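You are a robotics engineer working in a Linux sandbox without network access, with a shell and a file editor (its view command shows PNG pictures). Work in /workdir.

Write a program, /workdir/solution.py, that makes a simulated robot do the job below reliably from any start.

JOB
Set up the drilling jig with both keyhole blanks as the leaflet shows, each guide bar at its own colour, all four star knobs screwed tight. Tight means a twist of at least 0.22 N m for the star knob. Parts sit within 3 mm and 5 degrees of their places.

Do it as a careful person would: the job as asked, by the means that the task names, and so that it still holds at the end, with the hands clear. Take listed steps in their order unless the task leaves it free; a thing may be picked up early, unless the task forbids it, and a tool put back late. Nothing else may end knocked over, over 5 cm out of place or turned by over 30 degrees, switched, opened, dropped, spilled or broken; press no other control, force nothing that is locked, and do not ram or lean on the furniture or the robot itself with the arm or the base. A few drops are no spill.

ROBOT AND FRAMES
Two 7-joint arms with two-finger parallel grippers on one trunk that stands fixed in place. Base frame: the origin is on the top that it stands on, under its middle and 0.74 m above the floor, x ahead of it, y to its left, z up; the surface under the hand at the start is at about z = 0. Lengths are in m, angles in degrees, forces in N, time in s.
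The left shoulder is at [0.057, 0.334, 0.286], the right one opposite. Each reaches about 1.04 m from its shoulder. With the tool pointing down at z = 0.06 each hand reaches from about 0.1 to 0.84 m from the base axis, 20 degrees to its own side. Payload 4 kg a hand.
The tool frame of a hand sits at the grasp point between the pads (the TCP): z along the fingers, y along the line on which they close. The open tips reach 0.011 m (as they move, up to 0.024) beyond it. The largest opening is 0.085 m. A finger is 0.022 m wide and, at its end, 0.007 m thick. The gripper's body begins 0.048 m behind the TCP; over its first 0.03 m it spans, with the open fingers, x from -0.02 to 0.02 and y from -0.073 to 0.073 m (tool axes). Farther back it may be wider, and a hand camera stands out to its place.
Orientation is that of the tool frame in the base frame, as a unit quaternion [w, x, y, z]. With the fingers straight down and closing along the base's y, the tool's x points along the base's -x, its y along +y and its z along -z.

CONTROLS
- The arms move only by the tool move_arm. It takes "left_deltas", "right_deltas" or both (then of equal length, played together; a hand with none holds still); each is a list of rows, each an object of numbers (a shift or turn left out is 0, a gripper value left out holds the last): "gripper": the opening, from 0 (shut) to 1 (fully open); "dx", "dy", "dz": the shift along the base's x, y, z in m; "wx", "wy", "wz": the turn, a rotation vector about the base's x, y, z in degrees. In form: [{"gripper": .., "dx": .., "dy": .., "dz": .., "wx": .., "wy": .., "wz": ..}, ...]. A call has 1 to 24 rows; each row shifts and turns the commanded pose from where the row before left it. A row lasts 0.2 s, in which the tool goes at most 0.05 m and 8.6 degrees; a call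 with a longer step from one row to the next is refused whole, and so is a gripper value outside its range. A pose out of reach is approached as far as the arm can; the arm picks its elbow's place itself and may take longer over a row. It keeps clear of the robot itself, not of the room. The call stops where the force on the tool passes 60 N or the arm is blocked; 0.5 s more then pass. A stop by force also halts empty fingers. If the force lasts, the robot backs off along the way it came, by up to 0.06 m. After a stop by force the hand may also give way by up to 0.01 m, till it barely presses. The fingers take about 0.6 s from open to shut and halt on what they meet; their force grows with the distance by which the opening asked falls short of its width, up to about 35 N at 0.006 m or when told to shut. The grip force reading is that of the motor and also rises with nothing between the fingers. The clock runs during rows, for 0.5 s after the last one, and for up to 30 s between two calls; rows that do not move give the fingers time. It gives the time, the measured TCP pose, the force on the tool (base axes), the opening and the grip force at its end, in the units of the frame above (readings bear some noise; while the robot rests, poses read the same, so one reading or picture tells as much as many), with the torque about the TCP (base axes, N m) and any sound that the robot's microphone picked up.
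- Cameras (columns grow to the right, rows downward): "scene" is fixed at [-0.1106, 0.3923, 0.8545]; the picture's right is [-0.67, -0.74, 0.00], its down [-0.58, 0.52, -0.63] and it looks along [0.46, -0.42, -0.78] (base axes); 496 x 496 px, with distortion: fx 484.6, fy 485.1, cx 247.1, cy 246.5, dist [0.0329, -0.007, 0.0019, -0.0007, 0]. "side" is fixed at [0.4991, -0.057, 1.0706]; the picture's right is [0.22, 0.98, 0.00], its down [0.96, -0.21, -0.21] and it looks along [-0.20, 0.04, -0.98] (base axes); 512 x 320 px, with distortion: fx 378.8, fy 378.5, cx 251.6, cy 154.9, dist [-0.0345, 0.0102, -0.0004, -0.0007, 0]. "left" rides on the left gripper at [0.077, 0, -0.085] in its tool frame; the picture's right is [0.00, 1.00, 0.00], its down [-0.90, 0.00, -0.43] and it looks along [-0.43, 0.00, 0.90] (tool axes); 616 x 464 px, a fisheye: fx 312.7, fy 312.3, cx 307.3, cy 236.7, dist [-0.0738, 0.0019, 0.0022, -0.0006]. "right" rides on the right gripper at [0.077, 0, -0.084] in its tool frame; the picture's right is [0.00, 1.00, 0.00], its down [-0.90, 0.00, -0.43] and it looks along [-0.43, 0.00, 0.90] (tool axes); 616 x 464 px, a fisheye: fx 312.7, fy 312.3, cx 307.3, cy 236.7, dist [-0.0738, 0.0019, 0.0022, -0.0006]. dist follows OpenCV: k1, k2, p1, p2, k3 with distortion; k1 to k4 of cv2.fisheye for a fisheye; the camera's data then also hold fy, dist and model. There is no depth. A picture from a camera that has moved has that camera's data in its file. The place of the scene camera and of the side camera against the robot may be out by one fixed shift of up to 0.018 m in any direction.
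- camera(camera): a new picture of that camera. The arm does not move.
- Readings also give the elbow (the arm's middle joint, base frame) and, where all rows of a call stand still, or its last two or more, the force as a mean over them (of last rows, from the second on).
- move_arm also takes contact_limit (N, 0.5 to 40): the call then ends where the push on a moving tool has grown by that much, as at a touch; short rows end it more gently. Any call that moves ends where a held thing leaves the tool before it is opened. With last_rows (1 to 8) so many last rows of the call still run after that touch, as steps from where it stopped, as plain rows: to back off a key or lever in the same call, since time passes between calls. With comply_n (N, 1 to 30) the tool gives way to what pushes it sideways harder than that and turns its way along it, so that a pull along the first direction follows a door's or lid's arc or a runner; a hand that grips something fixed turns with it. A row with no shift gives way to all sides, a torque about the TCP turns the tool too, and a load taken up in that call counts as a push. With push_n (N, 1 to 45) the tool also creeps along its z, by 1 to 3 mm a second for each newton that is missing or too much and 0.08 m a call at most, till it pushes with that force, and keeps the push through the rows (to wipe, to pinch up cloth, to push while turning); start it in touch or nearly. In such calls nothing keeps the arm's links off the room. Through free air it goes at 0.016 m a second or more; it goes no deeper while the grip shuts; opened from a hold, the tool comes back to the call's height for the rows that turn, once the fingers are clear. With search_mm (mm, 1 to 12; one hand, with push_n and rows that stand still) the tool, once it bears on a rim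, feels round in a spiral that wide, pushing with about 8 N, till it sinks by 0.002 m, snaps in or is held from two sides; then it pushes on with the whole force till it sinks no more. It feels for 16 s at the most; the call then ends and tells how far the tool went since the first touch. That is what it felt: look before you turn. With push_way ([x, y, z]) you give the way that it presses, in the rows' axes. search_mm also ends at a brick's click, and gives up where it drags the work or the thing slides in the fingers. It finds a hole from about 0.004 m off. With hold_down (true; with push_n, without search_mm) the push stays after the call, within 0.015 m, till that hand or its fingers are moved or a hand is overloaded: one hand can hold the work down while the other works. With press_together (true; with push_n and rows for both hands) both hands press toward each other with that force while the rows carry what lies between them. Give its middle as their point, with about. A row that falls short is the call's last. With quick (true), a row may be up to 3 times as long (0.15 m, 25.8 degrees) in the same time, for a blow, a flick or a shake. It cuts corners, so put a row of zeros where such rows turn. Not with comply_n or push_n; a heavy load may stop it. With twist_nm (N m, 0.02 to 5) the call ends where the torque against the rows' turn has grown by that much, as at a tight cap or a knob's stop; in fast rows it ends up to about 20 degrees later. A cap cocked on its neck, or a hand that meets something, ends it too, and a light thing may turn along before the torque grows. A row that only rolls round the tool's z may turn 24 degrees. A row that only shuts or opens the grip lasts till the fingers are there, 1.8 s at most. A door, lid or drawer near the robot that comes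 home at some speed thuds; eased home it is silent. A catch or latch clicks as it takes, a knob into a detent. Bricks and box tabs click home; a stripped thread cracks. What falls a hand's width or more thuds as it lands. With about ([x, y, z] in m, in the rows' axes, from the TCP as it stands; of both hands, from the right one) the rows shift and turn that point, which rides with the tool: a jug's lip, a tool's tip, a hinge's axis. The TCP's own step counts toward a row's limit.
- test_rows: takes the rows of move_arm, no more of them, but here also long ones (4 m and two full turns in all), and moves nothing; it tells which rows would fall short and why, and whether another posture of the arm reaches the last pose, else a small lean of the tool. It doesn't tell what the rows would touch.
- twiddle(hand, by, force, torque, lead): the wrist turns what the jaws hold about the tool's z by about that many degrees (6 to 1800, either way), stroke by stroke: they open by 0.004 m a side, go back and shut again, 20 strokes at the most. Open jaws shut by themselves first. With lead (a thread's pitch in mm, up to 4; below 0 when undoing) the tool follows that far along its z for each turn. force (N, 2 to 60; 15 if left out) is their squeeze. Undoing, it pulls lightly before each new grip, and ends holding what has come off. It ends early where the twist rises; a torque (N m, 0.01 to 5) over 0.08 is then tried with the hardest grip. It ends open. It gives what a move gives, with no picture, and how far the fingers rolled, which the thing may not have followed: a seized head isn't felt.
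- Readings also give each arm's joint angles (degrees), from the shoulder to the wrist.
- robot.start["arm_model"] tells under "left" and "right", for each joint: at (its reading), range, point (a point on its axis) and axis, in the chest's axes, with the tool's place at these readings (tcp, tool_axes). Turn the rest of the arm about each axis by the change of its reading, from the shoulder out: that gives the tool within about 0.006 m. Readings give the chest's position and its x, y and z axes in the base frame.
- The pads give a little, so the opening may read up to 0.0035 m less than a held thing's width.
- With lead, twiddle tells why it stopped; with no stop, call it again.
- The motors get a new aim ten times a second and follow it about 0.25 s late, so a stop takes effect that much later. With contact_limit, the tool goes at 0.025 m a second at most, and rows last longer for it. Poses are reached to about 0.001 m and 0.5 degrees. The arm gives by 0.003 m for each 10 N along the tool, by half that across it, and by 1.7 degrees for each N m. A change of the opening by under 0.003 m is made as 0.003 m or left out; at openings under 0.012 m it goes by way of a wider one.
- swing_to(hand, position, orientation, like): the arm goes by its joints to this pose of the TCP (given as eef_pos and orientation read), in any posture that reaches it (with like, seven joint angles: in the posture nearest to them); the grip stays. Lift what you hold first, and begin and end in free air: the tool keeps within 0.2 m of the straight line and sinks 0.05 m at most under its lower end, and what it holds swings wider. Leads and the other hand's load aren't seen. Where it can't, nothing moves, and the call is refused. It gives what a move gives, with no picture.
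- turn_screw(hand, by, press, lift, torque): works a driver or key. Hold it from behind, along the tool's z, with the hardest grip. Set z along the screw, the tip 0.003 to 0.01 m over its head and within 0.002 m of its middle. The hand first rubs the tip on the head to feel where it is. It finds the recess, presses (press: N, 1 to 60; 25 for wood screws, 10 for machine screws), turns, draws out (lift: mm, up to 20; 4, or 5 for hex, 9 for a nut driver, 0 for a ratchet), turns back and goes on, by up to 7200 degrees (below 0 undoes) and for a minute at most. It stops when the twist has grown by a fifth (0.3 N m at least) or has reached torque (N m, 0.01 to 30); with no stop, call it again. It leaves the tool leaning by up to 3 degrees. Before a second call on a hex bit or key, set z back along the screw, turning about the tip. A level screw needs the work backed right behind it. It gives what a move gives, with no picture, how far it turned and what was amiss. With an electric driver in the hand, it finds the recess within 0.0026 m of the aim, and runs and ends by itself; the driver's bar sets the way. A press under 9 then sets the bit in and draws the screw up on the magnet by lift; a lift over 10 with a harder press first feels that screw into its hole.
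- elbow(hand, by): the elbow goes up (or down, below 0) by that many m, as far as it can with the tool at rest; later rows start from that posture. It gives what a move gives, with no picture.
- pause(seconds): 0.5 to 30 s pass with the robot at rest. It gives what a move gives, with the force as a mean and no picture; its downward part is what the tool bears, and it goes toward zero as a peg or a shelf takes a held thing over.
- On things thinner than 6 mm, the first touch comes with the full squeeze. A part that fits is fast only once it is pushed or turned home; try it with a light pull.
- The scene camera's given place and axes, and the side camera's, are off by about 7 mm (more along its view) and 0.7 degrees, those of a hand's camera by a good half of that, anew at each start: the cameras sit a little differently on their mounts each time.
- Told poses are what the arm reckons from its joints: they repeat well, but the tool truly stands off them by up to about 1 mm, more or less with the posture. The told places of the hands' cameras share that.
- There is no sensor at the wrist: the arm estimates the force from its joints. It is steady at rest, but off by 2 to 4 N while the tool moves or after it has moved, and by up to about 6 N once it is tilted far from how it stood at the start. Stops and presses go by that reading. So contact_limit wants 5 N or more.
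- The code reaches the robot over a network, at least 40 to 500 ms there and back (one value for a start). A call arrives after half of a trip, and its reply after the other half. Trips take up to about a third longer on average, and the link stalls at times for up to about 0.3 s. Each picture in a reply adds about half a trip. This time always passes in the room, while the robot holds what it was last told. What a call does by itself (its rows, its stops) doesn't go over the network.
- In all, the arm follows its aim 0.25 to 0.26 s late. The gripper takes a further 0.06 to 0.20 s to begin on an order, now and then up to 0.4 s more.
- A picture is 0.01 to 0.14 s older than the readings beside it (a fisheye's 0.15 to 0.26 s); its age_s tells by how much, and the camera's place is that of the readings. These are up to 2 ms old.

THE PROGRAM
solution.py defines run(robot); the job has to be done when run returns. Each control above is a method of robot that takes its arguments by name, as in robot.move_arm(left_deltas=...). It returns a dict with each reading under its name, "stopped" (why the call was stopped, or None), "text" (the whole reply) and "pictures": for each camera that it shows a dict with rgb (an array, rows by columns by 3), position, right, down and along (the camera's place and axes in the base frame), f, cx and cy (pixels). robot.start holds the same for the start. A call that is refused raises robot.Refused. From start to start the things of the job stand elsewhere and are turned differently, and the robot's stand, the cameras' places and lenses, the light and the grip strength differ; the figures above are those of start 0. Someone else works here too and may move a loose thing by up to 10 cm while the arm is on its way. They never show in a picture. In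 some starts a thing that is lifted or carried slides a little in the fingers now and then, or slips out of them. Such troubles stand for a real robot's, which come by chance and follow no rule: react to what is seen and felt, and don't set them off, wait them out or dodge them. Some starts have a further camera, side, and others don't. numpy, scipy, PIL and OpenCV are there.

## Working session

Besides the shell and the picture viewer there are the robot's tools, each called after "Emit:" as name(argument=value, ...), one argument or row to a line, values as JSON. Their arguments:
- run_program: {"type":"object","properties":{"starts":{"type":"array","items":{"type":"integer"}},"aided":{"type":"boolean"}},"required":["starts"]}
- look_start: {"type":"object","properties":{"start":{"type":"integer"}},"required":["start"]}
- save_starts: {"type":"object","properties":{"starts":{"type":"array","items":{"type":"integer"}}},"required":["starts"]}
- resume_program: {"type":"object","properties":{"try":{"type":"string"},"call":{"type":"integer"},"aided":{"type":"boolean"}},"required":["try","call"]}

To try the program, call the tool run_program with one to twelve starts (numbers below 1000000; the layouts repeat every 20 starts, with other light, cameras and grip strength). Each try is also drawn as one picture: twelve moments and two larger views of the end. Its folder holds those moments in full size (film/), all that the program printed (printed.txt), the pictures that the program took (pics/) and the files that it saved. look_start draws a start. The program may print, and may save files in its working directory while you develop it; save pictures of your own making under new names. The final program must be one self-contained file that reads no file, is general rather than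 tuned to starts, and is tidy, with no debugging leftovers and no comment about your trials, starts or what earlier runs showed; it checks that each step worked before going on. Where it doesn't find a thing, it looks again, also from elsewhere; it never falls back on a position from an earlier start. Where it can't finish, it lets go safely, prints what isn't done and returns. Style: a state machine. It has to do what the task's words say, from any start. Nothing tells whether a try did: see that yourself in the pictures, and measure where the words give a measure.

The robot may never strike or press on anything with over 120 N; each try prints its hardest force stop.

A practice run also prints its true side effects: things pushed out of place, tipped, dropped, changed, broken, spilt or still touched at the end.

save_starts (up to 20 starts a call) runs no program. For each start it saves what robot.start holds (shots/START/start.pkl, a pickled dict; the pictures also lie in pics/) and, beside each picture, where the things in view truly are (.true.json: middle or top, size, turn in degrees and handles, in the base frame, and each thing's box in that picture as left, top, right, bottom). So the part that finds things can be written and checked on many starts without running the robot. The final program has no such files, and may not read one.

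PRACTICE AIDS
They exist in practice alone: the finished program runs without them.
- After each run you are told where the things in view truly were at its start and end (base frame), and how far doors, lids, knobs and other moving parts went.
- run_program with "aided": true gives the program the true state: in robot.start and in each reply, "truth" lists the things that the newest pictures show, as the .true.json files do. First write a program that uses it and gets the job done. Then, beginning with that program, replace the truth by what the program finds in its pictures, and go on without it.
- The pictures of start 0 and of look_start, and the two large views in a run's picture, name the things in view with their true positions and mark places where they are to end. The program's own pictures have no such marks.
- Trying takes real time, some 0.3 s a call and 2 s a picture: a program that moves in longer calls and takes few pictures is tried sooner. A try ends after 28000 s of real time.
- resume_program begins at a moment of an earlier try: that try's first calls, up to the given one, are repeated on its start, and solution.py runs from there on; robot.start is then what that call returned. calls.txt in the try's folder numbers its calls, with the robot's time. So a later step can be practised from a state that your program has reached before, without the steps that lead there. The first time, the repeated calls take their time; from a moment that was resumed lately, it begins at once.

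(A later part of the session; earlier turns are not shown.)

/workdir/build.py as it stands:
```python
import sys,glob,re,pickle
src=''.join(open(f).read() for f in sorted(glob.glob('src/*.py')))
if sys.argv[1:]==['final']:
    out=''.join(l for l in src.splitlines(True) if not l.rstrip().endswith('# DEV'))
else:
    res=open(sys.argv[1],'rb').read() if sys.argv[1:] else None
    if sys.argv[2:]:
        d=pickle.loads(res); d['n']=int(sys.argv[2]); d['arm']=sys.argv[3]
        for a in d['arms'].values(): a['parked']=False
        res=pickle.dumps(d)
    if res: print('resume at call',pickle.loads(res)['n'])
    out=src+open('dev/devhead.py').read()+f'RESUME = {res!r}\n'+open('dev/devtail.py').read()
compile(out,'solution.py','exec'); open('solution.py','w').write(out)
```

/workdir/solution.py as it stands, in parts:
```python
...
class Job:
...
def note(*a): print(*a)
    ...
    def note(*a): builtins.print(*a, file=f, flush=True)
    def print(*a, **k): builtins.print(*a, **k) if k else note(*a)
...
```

```bash
cd /workdir && python3 build.py final; awk 'length>130' solution.py; grep -c "DEV\|note(\|checkpoint\|open(" solution.py; python3 -m pyflakes solution.py 2>&1 | head; python3 -m py_compile solution.py && cp solution.py dev/final_v55.py && cp -r src dev/src_v55; diff dev/final_v53.py solution.py
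```

```text
0
python3.13: No module named pyflakes
1314a1315
> SHUT_TIPS = 10 * MM, 6 * MM     # how far from the tool's axis, along its x and y, the shut fingertips surely bear
1405a1407,1411
> def failure_cost(cell, T):
>     """What it counts against a tool pose that much the same one has been tried in vain."""
>     return 4 * sum(np.allclose(T, failed, atol=0.1) and apart(T, failed) < 5 * MM for failed in cell.failed_grips)
> 
> 
1430c1436
<         cost += 4 * sum(np.allclose(T, failed, atol=0.1) and apart(T, failed) < 5 * MM for failed in cell.failed_grips)
---
>         cost += failure_cost(cell, T)
1494c1500
<     """The best stroke that rolls a small part along a way for as long as it stays under the fingertips, or None."""
---
>     """The best stroke that rolls or slides a small part along a way for as long as it stays under the fingertips, or None."""
1496,1505c1502,1517
<     top = rims[rims[..., 2] > rims[..., 2].max() - MM].mean(axis=0)
<     longest, best = np.linalg.norm(way) * (2 if attitude(sighting.pose) == LYING else 1), (IMPOSSIBLE, None)
<     for arm, flip, back, aside in itertools.product(cell.arms, (0, np.pi), np.array([8, 4, 0, -3, -5.5]) * MM,
<                                                     np.array([0, 4, -4, 7, -7, 9.5, -9.5]) * MM):
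<         touch = tool_pose(top + tip_reach(0.0) * UP - back * ahead + aside * np.cross(UP, ahead), np.arctan2(*way[1::-1]) + flip)
<         stroke = ahead * min(longest, 2 * (back + HALF_FINGER - 2 * MM))
<         cost = cell.change_cost(arm, touch) + (abs(aside) + HALF_FINGER - back) / (2 * MM)
<         cost += sum(stance_cost(cell, arm, T, 0.0, boxes, sighting.clutter) for T in (touch, shift(*stroke) @ touch))
<         if cost < best[0]:      # each arm reckons places a little differently
<             best = cost, Stroke(arm, arm.plate @ inverse(cell.arm.plate) @ touch, stroke)
---
>     crest, axis = rims[rims[..., 2] > rims[..., 2].max() - MM], sighting.pose[:3, 2]
>     top, longest, best = crest.mean(axis=0), np.linalg.norm(way), (IMPOSSIBLE, None)
>     if attitude(sighting.pose) == LYING:        # across its axis it rolls, half as far as the fingertips go
>         crest = top + np.outer(np.linspace(-0.5, 0.5, 21) * np.ptp(crest @ axis), axis)
>         longest *= 2 - (axis @ ahead) ** 2
>     for arm, quarters, back, aside in itertools.product(cell.arms, range(4), np.array([8, 4, 0, -3, -5.5]) * MM,
>                                                         np.array([0, 4, -4, 7, -7, 9.5, -9.5]) * MM):
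>         place = top + tip_reach(0.0) * UP - back * ahead + aside * np.cross(UP, ahead)
>         touch = tool_pose(place, np.arctan2(*way[1::-1]) + quarters * np.pi / 2)
>         span = back + SHUT_TIPS[quarters % 2] - MM + np.ptp(crest @ ahead) / 2
>         if span > 3 * MM and (np.abs(apply(inverse(touch), crest)[:, :2]) < SHUT_TIPS).all(axis=1).any():
>             stroke = ahead * min(longest, 2 * span)
>             cost = cell.change_cost(arm, touch) + failure_cost(cell, touch) + (abs(aside) + max(longest / 2 - span, 0)) / (2 * MM)
>             cost += sum(stance_cost(cell, arm, T, 0.0, boxes, sighting.clutter) for T in (touch, shift(*stroke) @ touch))
>             if cost < best[0]:      # each arm reckons places a little differently
>                 best = cost, Stroke(arm, arm.plate @ inverse(cell.arm.plate) @ touch, stroke)
1867a1880
>             cell.failed_grips.append(touch)
```

Emit:
run_program(
  starts=[253,242,246,247,248,250,252,254,255,257,261,263],
)

```text
start 253: the program ran to its end; ended at 2179 s after 804 calls; force stops 0; side effects: none; picture: runs/055_start253/film.png
truly, at the start (base frame, m): locating pin middle [0.462, 0.211, 0.028], turned -90.0 degrees; locating pin middle [0.462, 0.175, 0.028], turned -90.0 degrees; locating pin middle [0.462, 0.139, 0.028], turned -90.0 degrees; locating pin middle [0.498, 0.211, 0.028], turned -90.0 degrees; locating pin middle [0.498, 0.175, 0.028], turned -90.0 degrees; locating pin middle [0.498, 0.139, 0.028], turned -90.0 degrees; backing strip middle [0.17, -0.174, 0.005], turned -138.0 degrees; keyhole blank middle [0.3, 0.283, 0.023], turned -90.0 degrees; blue guide bar middle [0.335, -0.142, 0.014], turned -92.0 degrees; drill bush middle [0.171, 0.134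, 0.011], turned 43.0 degrees; drill bush middle [0.431, 0.134, 0.011], turned 137.0 degrees; backing strip middle [0.287, -0.135, 0.005], turned -91.0 degrees; keyhole blank middle [0.3, 0.407, 0.023], turned 90.0 degrees; red guide bar middle [0.382, -0.151, 0.014], turned -90.0 degrees; drill bush middle [0.488, 0.329, 0.011], turned 100.0 degrees; drill bush middle [0.456, 0.08, 0.011], turned -137.0 degrees
truly, at the end (base frame, m): locating pin middle [0.386, 0.147, 0.028], turned -3.0 degrees; locating pin middle [0.244, 0.135, 0.028], turned -119.0 degrees; locating pin middle [0.241, 0.09, 0.028], turned -120.0 degrees; backing strip middle [0.267, 0.089, 0.023], turned -90.0 degrees; keyhole blank middle [0.315, 0.09, 0.033], turned -90.0 degrees; blue guide bar middle [0.267, 0.09, 0.042], turned -90.0 degrees; drill bush middle [0.267, 0.127, 0.058], turned 38.0 degrees; drill bush middle [0.362, 0.045, 0.058], turned 136.0 degrees; backing strip middle [0.362, 0.09, 0.023], turned -90.0 degrees; keyhole blank middle [0.316, 0.09, 0.042], turned -90.0 degrees; red guide bar middle [0.361, 0.09, 0.042], turned -90.0 degrees; drill bush middle [0.267, 0.052, 0.058], turned 50.0 degrees; drill bush middle [0.36, 0.135, 0.058], turned -131.0 degrees; star knob middle [0.361, 0.172, 0.071], turned 147.0 degrees; star knob middle [0.361, 0.008, 0.071], turned -171.0 degrees; star knob middle [0.267, 0.172, 0.071], turned -55.0 degrees
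LINE_UP: stopped on the way: stopped in row 3 (left hand): the held thing left the tool; the commanded pose is now the measured one
PICK: stopped on the way: stopped in row 5 (left hand): the held thing left the tool; the commanded pose is now the measured one

start 242: the program ran to its end; ended at 2068 s after 752 calls; force stops 0; side effects: none; picture: runs/055_start242/film.png
truly, at the start (base frame, m): locating pin middle [0.462, 0.211, 0.028], turned -90.0 degrees; locating pin middle [0.462, 0.175, 0.028], turned -90.0 degrees; locating pin middle [0.462, 0.139, 0.028], turned -90.0 degrees; locating pin middle [0.498, 0.211, 0.028], turned -90.0 degrees; locating pin middle [0.498, 0.175, 0.028], turned -90.0 degrees; locating pin middle [0.498, 0.139, 0.028], turned -90.0 degrees; backing strip middle [0.242, -0.192, 0.005], turned 78.0 degrees; keyhole blank middle [0.3, 0.283, 0.023], turned -90.0 degrees; blue guide bar middle [0.326, -0.197, 0.014], turned -78.0 degrees; drill bush middle [0.261, -0.055, 0.011], turned -104.0 degrees; drill bush middle [0.371, -0.036, 0.011], turned -130.0 degrees; backing strip middle [0.075, -0.17, 0.005], turned 132.0 degrees; keyhole blank middle [0.3, 0.407, 0.023], turned 90.0 degrees; red guide bar middle [0.399, -0.158, 0.014], turned -84.0 degrees; drill bush middle [0.171, -0.04, 0.011], turned 67.0 degrees; drill bush middle [0.435, 0.333, 0.011], turned -113.0 degrees
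truly, at the end (base frame, m): locating pin middle [0.244, 0.045, 0.028], turned -134.0 degrees; locating pin middle [0.244, 0.135, 0.028], turned -119.0 degrees; locating pin middle [0.386, 0.033, 0.028], turned -104.0 degrees; locating pin middle [0.386, 0.147, 0.028], turned -30.0 degrees; locating pin middle [0.385, 0.09, 0.028], turned -105.0 degrees; locating pin middle [0.241, 0.09, 0.028], turned -119.0 degrees; backing strip middle [0.361, 0.09, 0.023], turned 90.0 degrees; keyhole blank middle [0.315, 0.09, 0.033], turned -91.0 degrees; blue guide bar middle [0.267, 0.09, 0.042], turned -90.0 degrees; drill bush middle [0.361, 0.134, 0.058], turned -87.0 degrees; drill bush middle [0.362, 0.044, 0.058], turned -119.0 degrees; backing strip middle [0.267, 0.09, 0.023], turned 90.0 degrees; keyhole blank middle [0.315, 0.09, 0.042], turned -90.0 degrees; red guide bar middle [0.361, 0.089, 0.042], turned -90.0 degrees; drill bush middle [0.268, 0.127, 0.058], turned 92.0 degrees; drill bush middle [0.268, 0.053, 0.058], turned -167.0 degrees
LINE_UP: stopped on the way: stopped (left hand): the held thing left the tool; the commanded pose is now the measured one

start 246: the program ran to its end; ended at 2549 s after 960 calls; force stops 0; side effects: none; picture: runs/055_start246/film.png
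truly, at the start (base frame, m): locating pin middle [0.405, 0.105, 0.028], turned -135.0 degrees; locating pin middle [0.38, 0.08, 0.028], turned -135.0 degrees; locating pin middle [0.354, 0.054, 0.028], turned -135.0 degrees; locating pin middle [0.431, 0.08, 0.028], turned -135.0 degrees; locating pin middle [0.405, 0.054, 0.028], turned -135.0 degrees; locating pin middle [0.38, 0.029, 0.028], turned -135.0 degrees; backing strip middle [-0.052, 0.198, 0.005], turned -164.0 degrees; keyhole blank middle [0.342, 0.271, 0.023], turned -135.0 degrees; blue guide bar middle [0.052, -0.094, 0.014], turned -137.0 degrees; drill bush middle [0.387, 0.161, 0.011], turned -12.0 degrees; drill bush middle [0.181, -0.165, 0.011], turned 158.0 degrees; backing strip middle [-0.014, 0.098, 0.005], turned -137.0 degrees; keyhole blank middle [0.429, 0.358, 0.023], turned 45.0 degrees; red guide bar middle [0.11, -0.115, 0.014], turned -142.0 degrees; drill bush middle [0.496, 0.119, 0.011], turned -71.0 degrees; drill bush middle [0.351, 0.018, 0.011], turned 152.0 degrees
truly, at the end (base frame, m): locating pin middle [0.164, 0.176, 0.028], turned -106.0 degrees; locating pin middle [0.134, 0.142, 0.028], turned -136.0 degrees; locating pin middle [0.266, 0.073, 0.028], turned -150.0 degrees; locating pin middle [0.225, 0.033, 0.028], turned -165.0 degrees; locating pin middle [0.197, 0.206, 0.028], turned -106.0 degrees; backing strip middle [0.249, 0.092, 0.023], turned 45.0 degrees; keyhole blank middle [0.215, 0.125, 0.033], turned -135.0 degrees; blue guide bar middle [0.182, 0.159, 0.042], turned -135.0 degrees; drill bush middle [0.28, 0.124, 0.058], turned -4.0 degrees; drill bush middle [0.208, 0.186, 0.058], turned -60.0 degrees; backing strip middle [0.182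, 0.158, 0.023], turned -135.0 degrees; keyhole blank middle [0.216, 0.125, 0.042], turned -135.0 degrees; red guide bar middle [0.248, 0.092, 0.042], turned -135.0 degrees; drill bush middle [0.155, 0.132, 0.058], turned -105.0 degrees; drill bush middle [0.216, 0.059, 0.058], turned 170.0 degrees; star knob middle [0.306, 0.149, 0.071], turned -126.0 degrees
PICK: the drill bush isn't where it was
PASS_OVER: no hand can take the drill bush from where it is
looking from elsewhere: swing_to was refused: it found no way there; nothing moved
looking from elsewhere: swing_to was refused: it found no way there; nothing moved
MAKE_ROOM: no hand can look there
looking from elsewhere: the hand fell short

start 247: the program ran to its end; ended at 2080 s after 798 calls; force stops 0; side effects: none; picture: runs/055_start247/film.png
truly, at the start (base frame, m): locating pin middle [0.462, 0.011, 0.028], turned -90.0 degrees; locating pin middle [0.462, -0.025, 0.028], turned -90.0 degrees; locating pin middle [0.462, -0.061, 0.028], turned -90.0 degrees; locating pin middle [0.498, 0.011, 0.028], turned -90.0 degrees; locating pin middle [0.498, -0.025, 0.028], turned -90.0 degrees; locating pin middle [0.498, -0.061, 0.028], turned -90.0 degrees; backing strip middle [0.071, -0.231, 0.005], turned -179.0 degrees; keyhole blank middle [0.3, 0.083, 0.023], turned -90.0 degrees; blue guide bar middle [0.333, -0.345, 0.014], turned -92.0 degrees; drill bush middle [0.409, 0.053, 0.011], turned -124.0 degrees; drill bush middle [0.379, -0.462, 0.011], turned -28.0 degrees; backing strip middle [0.238, -0.385, 0.005], turned -72.0 degrees; keyhole blank middle [0.3, 0.207, 0.023], turned 90.0 degrees; red guide bar middle [0.391, -0.331, 0.014], turned -90.0 degrees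; drill bush middle [0.514, -0.252, 0.008], turned -1.0 degrees; drill bush middle [0.177, -0.089, 0.011], turned 72.0 degrees
truly, at the end (base frame, m): locating pin middle [0.242, -0.11, 0.028], turned -76.0 degrees; locating pin middle [0.244, -0.066, 0.028], turned -75.0 degrees; locating pin middle [0.386, -0.053, 0.028], turned -94.0 degrees; locating pin middle [0.387, -0.11, 0.028], turned -90.0 degrees; locating pin middle [0.386, -0.167, 0.028], turned -76.0 degrees; locating pin middle [0.244, -0.155, 0.028], turned -105.0 degrees; backing strip middle [0.361, -0.111, 0.023], turned 90.0 degrees; keyhole blank middle [0.317, -0.111, 0.033], turned -90.0 degrees; blue guide bar middle [0.267, -0.11, 0.042], turned -90.0 degrees; drill bush middle [0.267, -0.072, 0.058], turned -146.0 degrees; drill bush middle [0.267, -0.146, 0.058], turned 37.0 degrees; backing strip middle [0.267, -0.111, 0.023], turned -90.0 degrees; keyhole blank middle [0.316, -0.111, 0.042], turned -90.0 degrees; red guide bar middle [0.362, -0.111, 0.042], turned -90.0 degrees; drill bush middle [0.362, -0.065, 0.058], turned -69.0 degrees; drill bush middle [0.362, -0.156, 0.058], turned 91.0 degrees

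start 248: the program ran to its end; ended at 2309 s after 804 calls; force stops 0; side effects: none; picture: runs/055_start248/film.png
truly, at the start (base frame, m): locating pin middle [0.462, 0.511, 0.028], turned -90.0 degrees; locating pin middle [0.462, 0.475, 0.028], turned -90.0 degrees; locating pin middle [0.462, 0.439, 0.028], turned -90.0 degrees; locating pin middle [0.498, 0.511, 0.028], turned -90.0 degrees; locating pin middle [0.498, 0.475, 0.028], turned -90.0 degrees; locating pin middle [0.498, 0.439, 0.028], turned -90.0 degrees; backing strip middle [0.086, 0.162, 0.005], turned 66.0 degrees; keyhole blank middle [0.3, 0.583, 0.023], turned -90.0 degrees; blue guide bar middle [0.337, 0.135, 0.014], turned -93.0 degrees; drill bush middle [0.159, 0.32, 0.011], turned 3.0 degrees; drill bush middle [0.179, 0.275, 0.011], turned 31.0 degrees; backing strip middle [0.272, 0.162, 0.005], turned -87.0 degrees; keyhole blank middle [0.3, 0.707, 0.023], turned 90.0 degrees; red guide bar middle [0.385, 0.163, 0.014], turned -93.0 degrees; drill bush middle [0.572, 0.061, 0.011], turned 174.0 degrees; drill bush middle [0.423, 0.372, 0.011], turned -22.0 degrees
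truly, at the end (base frame, m): locating pin middle [0.244, 0.435, 0.028], turned 14.0 degrees; locating pin middle [0.386, 0.332, 0.028], turned -104.0 degrees; locating pin middle [0.386, 0.39, 0.028], turned -90.0 degrees; locating pin middle [0.244, 0.345, 0.028], turned -120.0 degrees; locating pin middle [0.241, 0.39, 0.028], turned -107.0 degrees; backing strip middle [0.267, 0.39, 0.023], turned 90.0 degrees; keyhole blank middle [0.315, 0.39, 0.033], turned -90.0 degrees; blue guide bar middle [0.268, 0.391, 0.042], turned -90.0 degrees; drill bush middle [0.36, 0.345, 0.058], turned -57.0 degrees; drill bush middle [0.361, 0.436, 0.058], turned 14.0 degrees; backing strip middle [0.362, 0.39, 0.023], turned -90.0 degrees; keyhole blank middle [0.315, 0.391, 0.042], turned -90.0 degrees; red guide bar middle [0.361, 0.391, 0.042], turned -90.0 degrees; drill bush middle [0.268, 0.354, 0.058], turned -144.0 degrees; drill bush middle [0.268, 0.428, 0.058], turned -22.0 degrees; star knob middle [0.267, 0.308, 0.071], turned 128.0 degrees
PICK: the red guide bar isn't where it was

start 250: the program ran to its end; ended at 2076 s after 716 calls; force stops 0; side effects: none; picture: runs/055_start250/film.png
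truly, at the start (base frame, m): locating pin middle [0.462, 0.211, 0.028], turned -90.0 degrees; locating pin middle [0.462, 0.175, 0.028], turned -90.0 degrees; locating pin middle [0.462, 0.139, 0.028], turned -90.0 degrees; locating pin middle [0.498, 0.211, 0.028], turned -90.0 degrees; locating pin middle [0.498, 0.175, 0.028], turned -90.0 degrees; locating pin middle [0.498, 0.139, 0.028], turned -90.0 degrees; backing strip middle [0.066, -0.148, 0.005], turned -128.0 degrees; keyhole blank middle [0.3, 0.283, 0.023], turned -90.0 degrees; blue guide bar middle [0.342, -0.15, 0.014], turned -90.0 degrees; drill bush middle [0.409, -0.321, 0.011], turned 175.0 degrees; drill bush middle [0.189, 0.16, 0.011], turned -145.0 degrees; backing strip middle [0.243, -0.173, 0.005], turned -65.0 degrees; keyhole blank middle [0.3, 0.407, 0.023], turned 90.0 degrees; red guide bar middle [0.398, -0.186, 0.014], turned -80.0 degrees; drill bush middle [0.333, -0.028, 0.011], turned -146.0 degrees; drill bush middle [0.427, 0.194, 0.011], turned 173.0 degrees
truly, at the end (base frame, m): locating pin middle [0.242, 0.09, 0.028], turned -119.0 degrees; locating pin middle [0.386, 0.033, 0.028], turned -119.0 degrees; locating pin middle [0.386, 0.148, 0.028], turned -30.0 degrees; locating pin middle [0.386, 0.09, 0.028], turned -104.0 degrees; locating pin middle [0.244, 0.135, 0.028], turned -120.0 degrees; locating pin middle [0.244, 0.046, 0.028], turned -120.0 degrees; backing strip middle [0.267, 0.09, 0.023], turned -90.0 degrees; keyhole blank middle [0.315, 0.09, 0.033], turned -91.0 degrees; blue guide bar middle [0.266, 0.09, 0.042], turned -90.0 degrees; drill bush middle [0.266, 0.053, 0.058], turned -128.0 degrees; drill bush middle [0.361, 0.045, 0.058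], turned -170.0 degrees; backing strip middle [0.362, 0.09, 0.023], turned -90.0 degrees; keyhole blank middle [0.315, 0.09, 0.042], turned -91.0 degrees; red guide bar middle [0.36, 0.09, 0.042], turned -90.0 degrees; drill bush middle [0.266, 0.126, 0.058], turned -126.0 degrees; drill bush middle [0.361, 0.135, 0.058], turned 167.0 degrees

start 252: the program ran to its end; ended at 2321 s after 811 calls; force stops 0; side effects: none; picture: runs/055_start252/film.png
truly, at the start (base frame, m): locating pin middle [0.412, 0.061, 0.028], turned -90.0 degrees; locating pin middle [0.412, 0.025, 0.028], turned -90.0 degrees; locating pin middle [0.412, -0.011, 0.028], turned -90.0 degrees; locating pin middle [0.448, 0.061, 0.028], turned -90.0 degrees; locating pin middle [0.448, 0.025, 0.028], turned -90.0 degrees; locating pin middle [0.448, -0.011, 0.028], turned -90.0 degrees; backing strip middle [0.415, -0.331, 0.005], turned -80.0 degrees; keyhole blank middle [0.25, 0.133, 0.023], turned -90.0 degrees; blue guide bar middle [0.293, -0.3, 0.014], turned -87.0 degrees; drill bush middle [0.376, 0.023, 0.011], turned 126.0 degrees; drill bush middle [0.191, -0.267, 0.011], turned 29.0 degrees; backing strip middle [0.097, -0.096, 0.005], turned 97.0 degrees; keyhole blank middle [0.25, 0.257, 0.023], turned 90.0 degrees; red guide bar middle [0.339, -0.301, 0.014], turned -91.0 degrees; drill bush middle [0.383, -0.022, 0.011], turned 60.0 degrees; drill bush middle [0.375, 0.127, 0.011], turned -64.0 degrees
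truly, at the end (base frame, m): locating pin middle [0.194, -0.015, 0.028], turned -77.0 degrees; locating pin middle [0.191, -0.06, 0.028], turned -76.0 degrees; locating pin middle [0.194, -0.104, 0.028], turned 0.0 degrees; locating pin middle [0.336, -0.003, 0.028], turned -105.0 degrees; locating pin middle [0.337, -0.06, 0.028], turned -90.0 degrees; locating pin middle [0.336, -0.118, 0.028], turned -91.0 degrees; backing strip middle [0.217, -0.059, 0.023], turned -90.0 degrees; keyhole blank middle [0.266, -0.06, 0.033], turned -90.0 degrees; blue guide bar middle [0.217, -0.061, 0.042], turned -90.0 degrees; drill bush middle [0.311, -0.015, 0.058], turned 118.0 degrees; drill bush middle [0.217, -0.024, 0.058], turned 48.0 degrees; backing strip middle [0.311, -0.06, 0.023], turned 90.0 degrees; keyhole blank middle [0.264, -0.06, 0.042], turned -90.0 degrees; red guide bar middle [0.311, -0.06, 0.042], turned -90.0 degrees; drill bush middle [0.311, -0.106, 0.058], turned 44.0 degrees; drill bush middle [0.217, -0.098, 0.058], turned -103.0 degrees
MISSING: the keyhole blank isn't in its place

start 254: the program ran to its end; ended at 2161 s after 780 calls; force stops 0; side effects: none; picture: runs/055_start254/film.png
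truly, at the start (base frame, m): locating pin middle [0.462, 0.211, 0.028], turned -90.0 degrees; locating pin middle [0.462, 0.175, 0.028], turned -90.0 degrees; locating pin middle [0.462, 0.139, 0.028], turned -90.0 degrees; locating pin middle [0.498, 0.211, 0.028], turned -90.0 degrees; locating pin middle [0.498, 0.175, 0.028], turned -90.0 degrees; locating pin middle [0.498, 0.139, 0.028], turned -90.0 degrees; backing strip middle [0.141, -0.192, 0.005], turned 34.0 degrees; keyhole blank middle [0.3, 0.283, 0.023], turned -90.0 degrees; blue guide bar middle [0.342, -0.15, 0.014], turned -90.0 degrees; drill bush middle [0.137, 0.056, 0.011], turned -47.0 degrees; drill bush middle [0.342, -0.029, 0.011], turned -146.0 degrees; backing strip middle [0.269, -0.172, 0.005], turned -93.0 degrees; keyhole blank middle [0.3, 0.407, 0.023], turned 90.0 degrees; red guide bar middle [0.399, -0.157, 0.014], turned -83.0 degrees; drill bush middle [0.424, 0.268, 0.011], turned 17.0 degrees; drill bush middle [0.276, 0.229, 0.008], turned 3.0 degrees
truly, at the end (base frame, m): locating pin middle [0.244, 0.045, 0.028], turned -119.0 degrees; locating pin middle [0.241, 0.09, 0.028], turned -119.0 degrees; locating pin middle [0.386, 0.148, 0.028], turned -29.0 degrees; locating pin middle [0.386, 0.09, 0.028], turned -105.0 degrees; locating pin middle [0.386, 0.033, 0.028], turned -105.0 degrees; backing strip middle [0.267, 0.09, 0.023], turned 90.0 degrees; keyhole blank middle [0.315, 0.091, 0.033], turned -90.0 degrees; blue guide bar middle [0.267, 0.091, 0.042], turned -90.0 degrees; drill bush middle [0.268, 0.128, 0.058], turned -60.0 degrees; drill bush middle [0.361, 0.046, 0.058], turned -139.0 degrees; backing strip middle [0.362, 0.089, 0.023],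 turned -90.0 degrees; keyhole blank middle [0.315, 0.09, 0.042], turned -90.0 degrees; red guide bar middle [0.361, 0.091, 0.042], turned -90.0 degrees; drill bush middle [0.268, 0.054, 0.058], turned 22.0 degrees; drill bush middle [0.362, 0.137, 0.058], turned -17.0 degrees; star knob middle [0.361, 0.172, 0.071], turned 26.0 degrees
START_THREAD: the thread hasn't caught

start 255: the program ran to its end; ended at 2428 s after 851 calls; force stops 0; side effects: none; picture: runs/055_start255/film.png
truly, at the start (base frame, m): locating pin middle [0.462, 0.111, 0.028], turned -90.0 degrees; locating pin middle [0.462, 0.075, 0.028], turned -90.0 degrees; locating pin middle [0.462, 0.039, 0.028], turned -90.0 degrees; locating pin middle [0.498, 0.111, 0.028], turned -90.0 degrees; locating pin middle [0.498, 0.075, 0.028], turned -90.0 degrees; locating pin middle [0.498, 0.039, 0.028], turned -90.0 degrees; backing strip middle [0.179, -0.268, 0.005], turned 82.0 degrees; keyhole blank middle [0.3, 0.183, 0.023], turned -90.0 degrees; blue guide bar middle [0.337, -0.268, 0.014], turned -96.0 degrees; drill bush middle [0.165, 0.086, 0.011], turned -65.0 degrees; drill bush middle [0.416, -0.176, 0.011], turned -55.0 degrees; backing strip middle [0.272, -0.239, 0.005], turned -97.0 degrees; keyhole blank middle [0.3, 0.307, 0.023], turned 90.0 degrees; red guide bar middle [0.394, -0.308, 0.014], turned 91.0 degrees; drill bush middle [0.493, -0.002, 0.011], turned 111.0 degrees; drill bush middle [0.465, -0.349, 0.011], turned 176.0 degrees
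truly, at the end (base frame, m): locating pin middle [0.242, -0.01, 0.028], turned -76.0 degrees; locating pin middle [0.244, -0.055, 0.028], turned -75.0 degrees; locating pin middle [0.244, 0.035, 0.028], turned -75.0 degrees; locating pin middle [0.386, -0.01, 0.028], turned -90.0 degrees; locating pin middle [0.386, -0.067, 0.028], turned -90.0 degrees; backing strip middle [0.268, -0.009, 0.023], turned 90.0 degrees; keyhole blank middle [0.315, -0.009, 0.033], turned -90.0 degrees; blue guide bar middle [0.267, -0.009, 0.042], turned -90.0 degrees; drill bush middle [0.267, 0.028, 0.058], turned -88.0 degrees; drill bush middle [0.361, -0.055, 0.058], turned -41.0 degrees; backing strip middle [0.362, -0.01, 0.023], turned -90.0 degrees; keyhole blank middle [0.314, -0.009, 0.042], turned -90.0 degrees; red guide bar middle [0.362, -0.01, 0.042], turned 90.0 degrees; drill bush middle [0.362, 0.036, 0.058], turned 127.0 degrees; drill bush middle [0.267, -0.047, 0.058], turned -124.0 degrees; star knob middle [0.267, -0.092, 0.071], turned 136.0 degrees
START_THREAD: the thread hasn't caught
TIGHTEN: the knob doesn't go down its thread
START_THREAD: the thread hasn't caught
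START_THREAD: the thread hasn't caught
START_THREAD: the thread hasn't caught
START_THREAD: the thread hasn't caught
START_THREAD: the thread hasn't caught
START_THREAD: the thread hasn't caught
START_THREAD: the thread hasn't caught
START_THREAD: the thread hasn't caught

start 257: the program ran to its end; ended at 1918 s after 691 calls; force stops 0; side effects: none; picture: runs/055_start257/film.png
truly, at the start (base frame, m): locating pin middle [0.462, 0.111, 0.028], turned -90.0 degrees; locating pin middle [0.462, 0.075, 0.028], turned -90.0 degrees; locating pin middle [0.462, 0.039, 0.028], turned -90.0 degrees; locating pin middle [0.498, 0.111, 0.028], turned -90.0 degrees; locating pin middle [0.498, 0.075, 0.028], turned -90.0 degrees; locating pin middle [0.498, 0.039, 0.028], turned -90.0 degrees; backing strip middle [0.22, -0.25, 0.005], turned -90.0 degrees; keyhole blank middle [0.3, 0.183, 0.023], turned -90.0 degrees; blue guide bar middle [0.315, -0.278, 0.014], turned -107.0 degrees; drill bush middle [0.368, 0.11, 0.011], turned -97.0 degrees; drill bush middle [0.497, -0.273, 0.011], turned -103.0 degrees; backing strip middle [0.067, -0.167, 0.005], turned 52.0 degrees; keyhole blank middle [0.3, 0.307, 0.023], turned 90.0 degrees; red guide bar middle [0.418, -0.29, 0.014], turned -68.0 degrees; drill bush middle [0.178, -0.156, 0.011], turned 169.0 degrees; drill bush middle [0.465, -0.016, 0.011], turned -28.0 degrees
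truly, at the end (base frame, m): locating pin middle [0.244, -0.055, 0.028], turned -90.0 degrees; locating pin middle [0.386, -0.067, 0.028], turned -75.0 degrees; locating pin middle [0.386, -0.01, 0.028], turned -90.0 degrees; locating pin middle [0.385, 0.048, 0.028], turned -120.0 degrees; locating pin middle [0.244, 0.035, 0.028], turned -75.0 degrees; locating pin middle [0.242, -0.01, 0.028], turned -75.0 degrees; backing strip middle [0.361, -0.01, 0.023], turned -90.0 degrees; keyhole blank middle [0.316, -0.01, 0.033], turned -90.0 degrees; blue guide bar middle [0.267, -0.01, 0.042], turned -90.0 degrees; drill bush middle [0.267, 0.026, 0.058], turned -115.0 degrees; drill bush middle [0.267, -0.047, 0.058], turned -67.0 degrees; backing strip middle [0.267, -0.01, 0.023], turned 90.0 degrees; keyhole blank middle [0.315, -0.01, 0.042], turned -90.0 degrees; red guide bar middle [0.361, -0.01, 0.042], turned -90.0 degrees; drill bush middle [0.36, 0.036, 0.058], turned -152.0 degrees; drill bush middle [0.361, -0.056, 0.058], turned -43.0 degrees

start 261: the program ran to its end; ended at 2067 s after 723 calls; force stops 0; side effects: none; picture: runs/055_start261/film.png
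truly, at the start (base frame, m): locating pin middle [0.412, 0.161, 0.028], turned -90.0 degrees; locating pin middle [0.412, 0.125, 0.028], turned -90.0 degrees; locating pin middle [0.412, 0.089, 0.028], turned -90.0 degrees; locating pin middle [0.448, 0.161, 0.028], turned -90.0 degrees; locating pin middle [0.448, 0.125, 0.028], turned -90.0 degrees; locating pin middle [0.448, 0.089, 0.028], turned -90.0 degrees; backing strip middle [0.167, -0.192, 0.005], turned -87.0 degrees; keyhole blank middle [0.25, 0.233, 0.023], turned -90.0 degrees; blue guide bar middle [0.29, -0.184, 0.014], turned -83.0 degrees; drill bush middle [0.374, 0.081, 0.011], turned 103.0 degrees; drill bush middle [0.132, -0.003, 0.011], turned -56.0 degrees; backing strip middle [0.226, -0.225, 0.005], turned -87.0 degrees; keyhole blank middle [0.25, 0.357, 0.023], turned 90.0 degrees; red guide bar middle [0.346, -0.213, 0.014], turned -89.0 degrees; drill bush middle [0.38, 0.131, 0.011], turned 118.0 degrees; drill bush middle [0.416, 0.32, 0.011], turned 169.0 degrees
truly, at the end (base frame, m): locating pin middle [0.336, -0.017, 0.028], turned -119.0 degrees; locating pin middle [0.335, 0.04, 0.028], turned -104.0 degrees; locating pin middle [0.336, 0.097, 0.028], turned -103.0 degrees; locating pin middle [0.194, 0.085, 0.028], turned -120.0 degrees; locating pin middle [0.192, 0.04, 0.028], turned -135.0 degrees; locating pin middle [0.194, -0.005, 0.028], turned -135.0 degrees; backing strip middle [0.312, 0.04, 0.023], turned -90.0 degrees; keyhole blank middle [0.264, 0.041, 0.033], turned -90.0 degrees; blue guide bar middle [0.217, 0.04, 0.042], turned -90.0 degrees; drill bush middle [0.312, -0.005, 0.058], turned 104.0 degrees; drill bush middle [0.218, 0.078, 0.058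], turned -65.0 degrees; backing strip middle [0.217, 0.04, 0.023], turned -90.0 degrees; keyhole blank middle [0.265, 0.04, 0.042], turned -90.0 degrees; red guide bar middle [0.312, 0.04, 0.042], turned -90.0 degrees; drill bush middle [0.312, 0.085, 0.058], turned 117.0 degrees; drill bush middle [0.217, 0.003, 0.058], turned 109.0 degrees

start 263: the program ran to its end; ended at 2077 s after 786 calls; force stops 0; side effects: none; picture: runs/055_start263/film.png
truly, at the start (base frame, m): locating pin middle [0.462, 0.211, 0.028], turned -90.0 degrees; locating pin middle [0.462, 0.175, 0.028], turned -90.0 degrees; locating pin middle [0.462, 0.139, 0.028], turned -90.0 degrees; locating pin middle [0.498, 0.211, 0.028], turned -90.0 degrees; locating pin middle [0.498, 0.175, 0.028], turned -90.0 degrees; locating pin middle [0.498, 0.139, 0.028], turned -90.0 degrees; backing strip middle [0.149, -0.174, 0.005], turned -101.0 degrees; keyhole blank middle [0.3, 0.283, 0.023], turned -90.0 degrees; blue guide bar middle [0.337, -0.148, 0.014], turned -92.0 degrees; drill bush middle [0.439, 0.111, 0.008], turned 91.0 degrees; drill bush middle [0.504, -0.151, 0.011], turned 16.0 degrees; backing strip middle [0.23, -0.176, 0.005], turned -96.0 degrees; keyhole blank middle [0.3, 0.407, 0.023], turned 90.0 degrees; red guide bar middle [0.397, -0.163, 0.014], turned -92.0 degrees; drill bush middle [0.44, -0.055, 0.011], turned -69.0 degrees; drill bush middle [0.439, -0.135, 0.011], turned 101.0 degrees
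truly, at the end (base frame, m): locating pin middle [0.242, 0.09, 0.028], turned -121.0 degrees; locating pin middle [0.386, 0.09, 0.028], turned -105.0 degrees; locating pin middle [0.386, 0.032, 0.028], turned -120.0 degrees; backing strip middle [0.267, 0.09, 0.023], turned -90.0 degrees; keyhole blank middle [0.315, 0.089, 0.033], turned -90.0 degrees; blue guide bar middle [0.268, 0.091, 0.042], turned -90.0 degrees; drill bush middle [0.362, 0.136, 0.058], turned -99.0 degrees; drill bush middle [0.268, 0.053, 0.058], turned 13.0 degrees; backing strip middle [0.362, 0.089, 0.023], turned -90.0 degrees; keyhole blank middle [0.315, 0.089, 0.042], turned -90.0 degrees; red guide bar middle [0.362, 0.091, 0.042], turned -90.0 degrees; drill bush middle [0.362, 0.045, 0.058], turned -68.0 degrees; drill bush middle [0.268, 0.127, 0.058], turned 103.0 degrees; star knob middle [0.361, 0.172, 0.071], turned 27.0 degrees; star knob middle [0.361, 0.008, 0.071], turned -113.0 degrees; star knob middle [0.267, 0.172, 0.071], turned 64.0 degrees
START_THREAD: the thread hasn't caught
```

```bash
cd /workdir; cmp solution.py dev/final_v55.py && echo same; ls runs/055_start255/film | tr '\n' ' '; echo; python3 - <<'E'
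import glob,os,cv2,numpy as np
ims=[];ends=[]
for d in sorted(glob.glob('runs/055_*')):
    calls=[l.split() for l in open(d+'/calls.txt')]
    tw=[int(c[0]) for c in calls if c[-1]=='twiddle']
    print(d,len(calls),tw, 'NOT DONE' if 'Not done' in open(d+'/printed.txt').read() else '')
    fs=sorted(glob.glob(d+'/pics/*.png'),key=lambda f:int(os.path.basename(f).split('_')[0]))
    i=cv2.resize(cv2.imread(fs[-1]),(462,348)); cv2.putText(i,d[-3:],(5,22),0,.7,(0,255,255),2); ims.append(i)
cv2.imwrite('/tmp/o.png',np.vstack([np.hstack(ims[i:i+4]) for i in range(0,12,4)]))
E
```

```text
same
00_0s.png 01_62s.png 02_129s.png 03_206s.png 04_320s.png 05_487s.png 06_763s.png 07_946s.png 08_1178s.png 09_1482s.png 10_1971s.png 11_2428s.png 
runs/055_start242 752 [606, 607, 608, 645, 646, 647, 684, 685, 686, 722, 723, 724] 
runs/055_start246 951 [714, 715, 716, 749, 750, 751, 816, 817, 818, 922, 923, 924] 
runs/055_start247 797 [671, 672, 673, 709, 710, 711, 738, 739, 740, 767, 768, 769] 
runs/055_start248 804 [627, 628, 629, 658, 659, 660, 687, 688, 689, 769, 770, 771] 
runs/055_start250 716 [598, 599, 600, 627, 628, 629, 656, 657, 658, 686, 687, 688] 
runs/055_start252 811 [651, 652, 653, 688, 689, 690, 734, 735, 736, 781, 782, 783] 
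runs/055_start253 804 [653, 654, 655, 692, 693, 694, 729, 730, 731, 774, 775, 776] 
runs/055_start254 779 [656, 657, 658, 685, 686, 687, 714, 715, 716, 749, 750, 751] 
runs/055_start255 851 [561, 562, 563, 608, 609, 618, 652, 653, 654, 821, 822, 823] 
runs/055_start257 691 [559, 560, 561, 588, 589, 590, 622, 623, 624, 656, 657, 658] 
runs/055_start261 723 [570, 571, 572, 599, 600, 601, 663, 664, 665, 693, 694, 695] 
runs/055_start263 785 [648, 649, 650, 677, 678, 679, 706, 707, 708, 755, 756, 757] 
```

View /workdir/runs/055_start255/film.png

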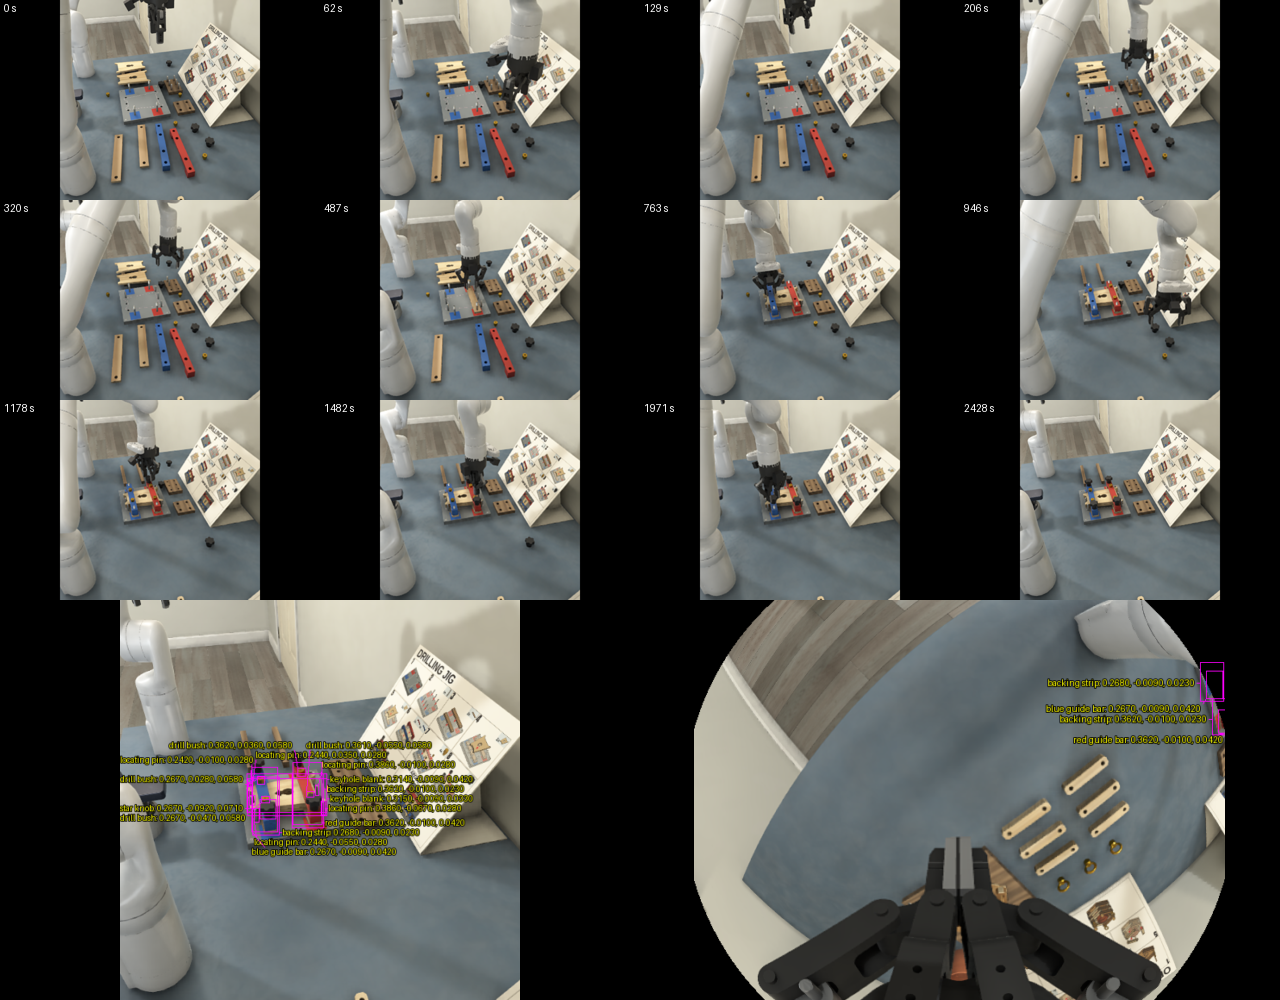

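View /tmp/o.png

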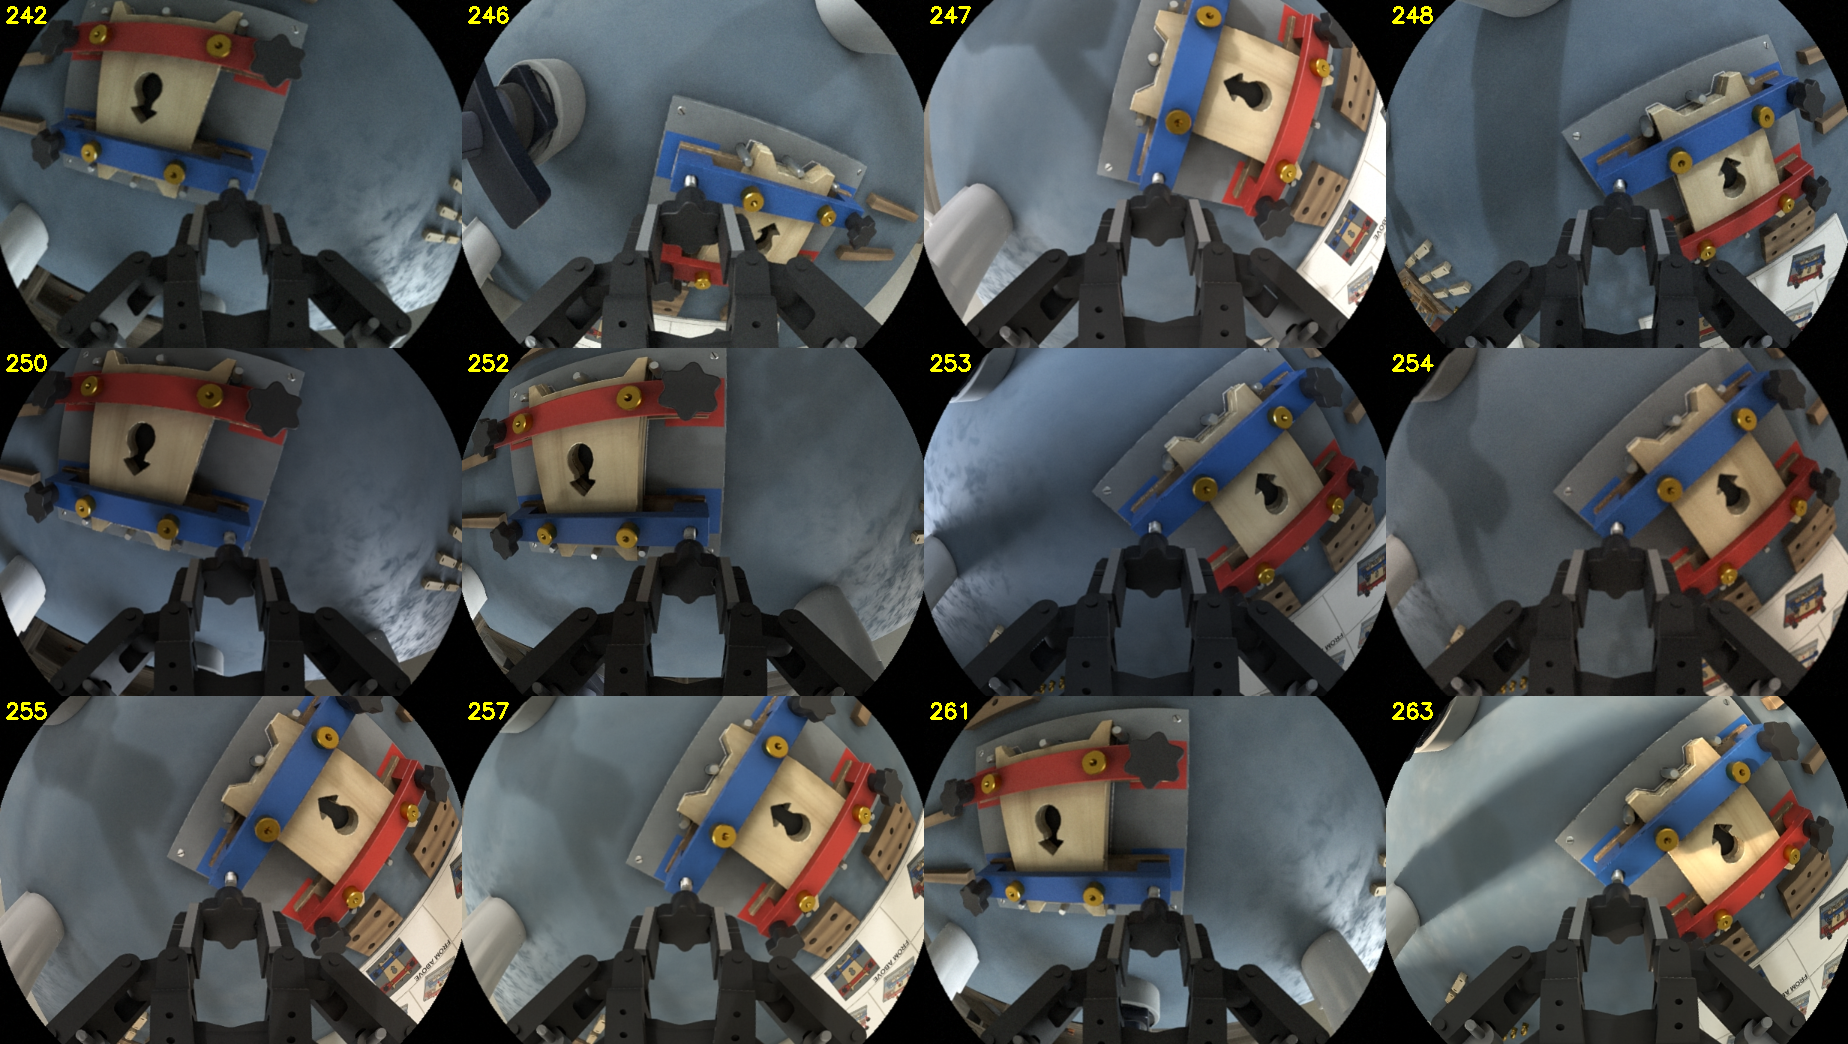

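```bash
cd /workdir && python3 - <<'E'
import glob,os,cv2,numpy as np
ims=[]
for d in sorted(glob.glob('runs/055_*')):
    i=cv2.imread(sorted(glob.glob(d+'/film/*.png'))[-1]); f=i.astype(float)+6
    red=(f[...,2]>2.2*f[...,1]).astype(np.float32); blue=(f[...,0]>2*f[...,2]).astype(np.float32)
    s=cv2.GaussianBlur(red,(0,0),25)*cv2.GaussianBlur(blue,(0,0),25); v,u=np.unravel_index(s.argmax(),s.shape)
    c=cv2.resize(cv2.getRectSubPix(i,(150,130),(float(u),float(v))),None,fx=3,fy=3,interpolation=cv2.INTER_CUBIC)
    cv2.putText(c,d[-3:],(5,22),0,.7,(0,255,255),2); ims.append(c)
cv2.imwrite('/tmp/end.png',np.vstack([np.hstack(ims[i:i+4]) for i in range(0,12,4)]))
E
grep -n "^import\|^from" solution.py; grep -n -i "open(\|truth\|pickle\|# DEV" solution.py
```

```text
11:import itertools
12:from collections import namedtuple
13:from dataclasses import dataclass
14:from enum import Enum, auto
15:from functools import lru_cache, partial
17:import cv2
18:import numpy as np
19:from scipy import ndimage, optimize, stats
20:from scipy.spatial.transform import Rotation
```

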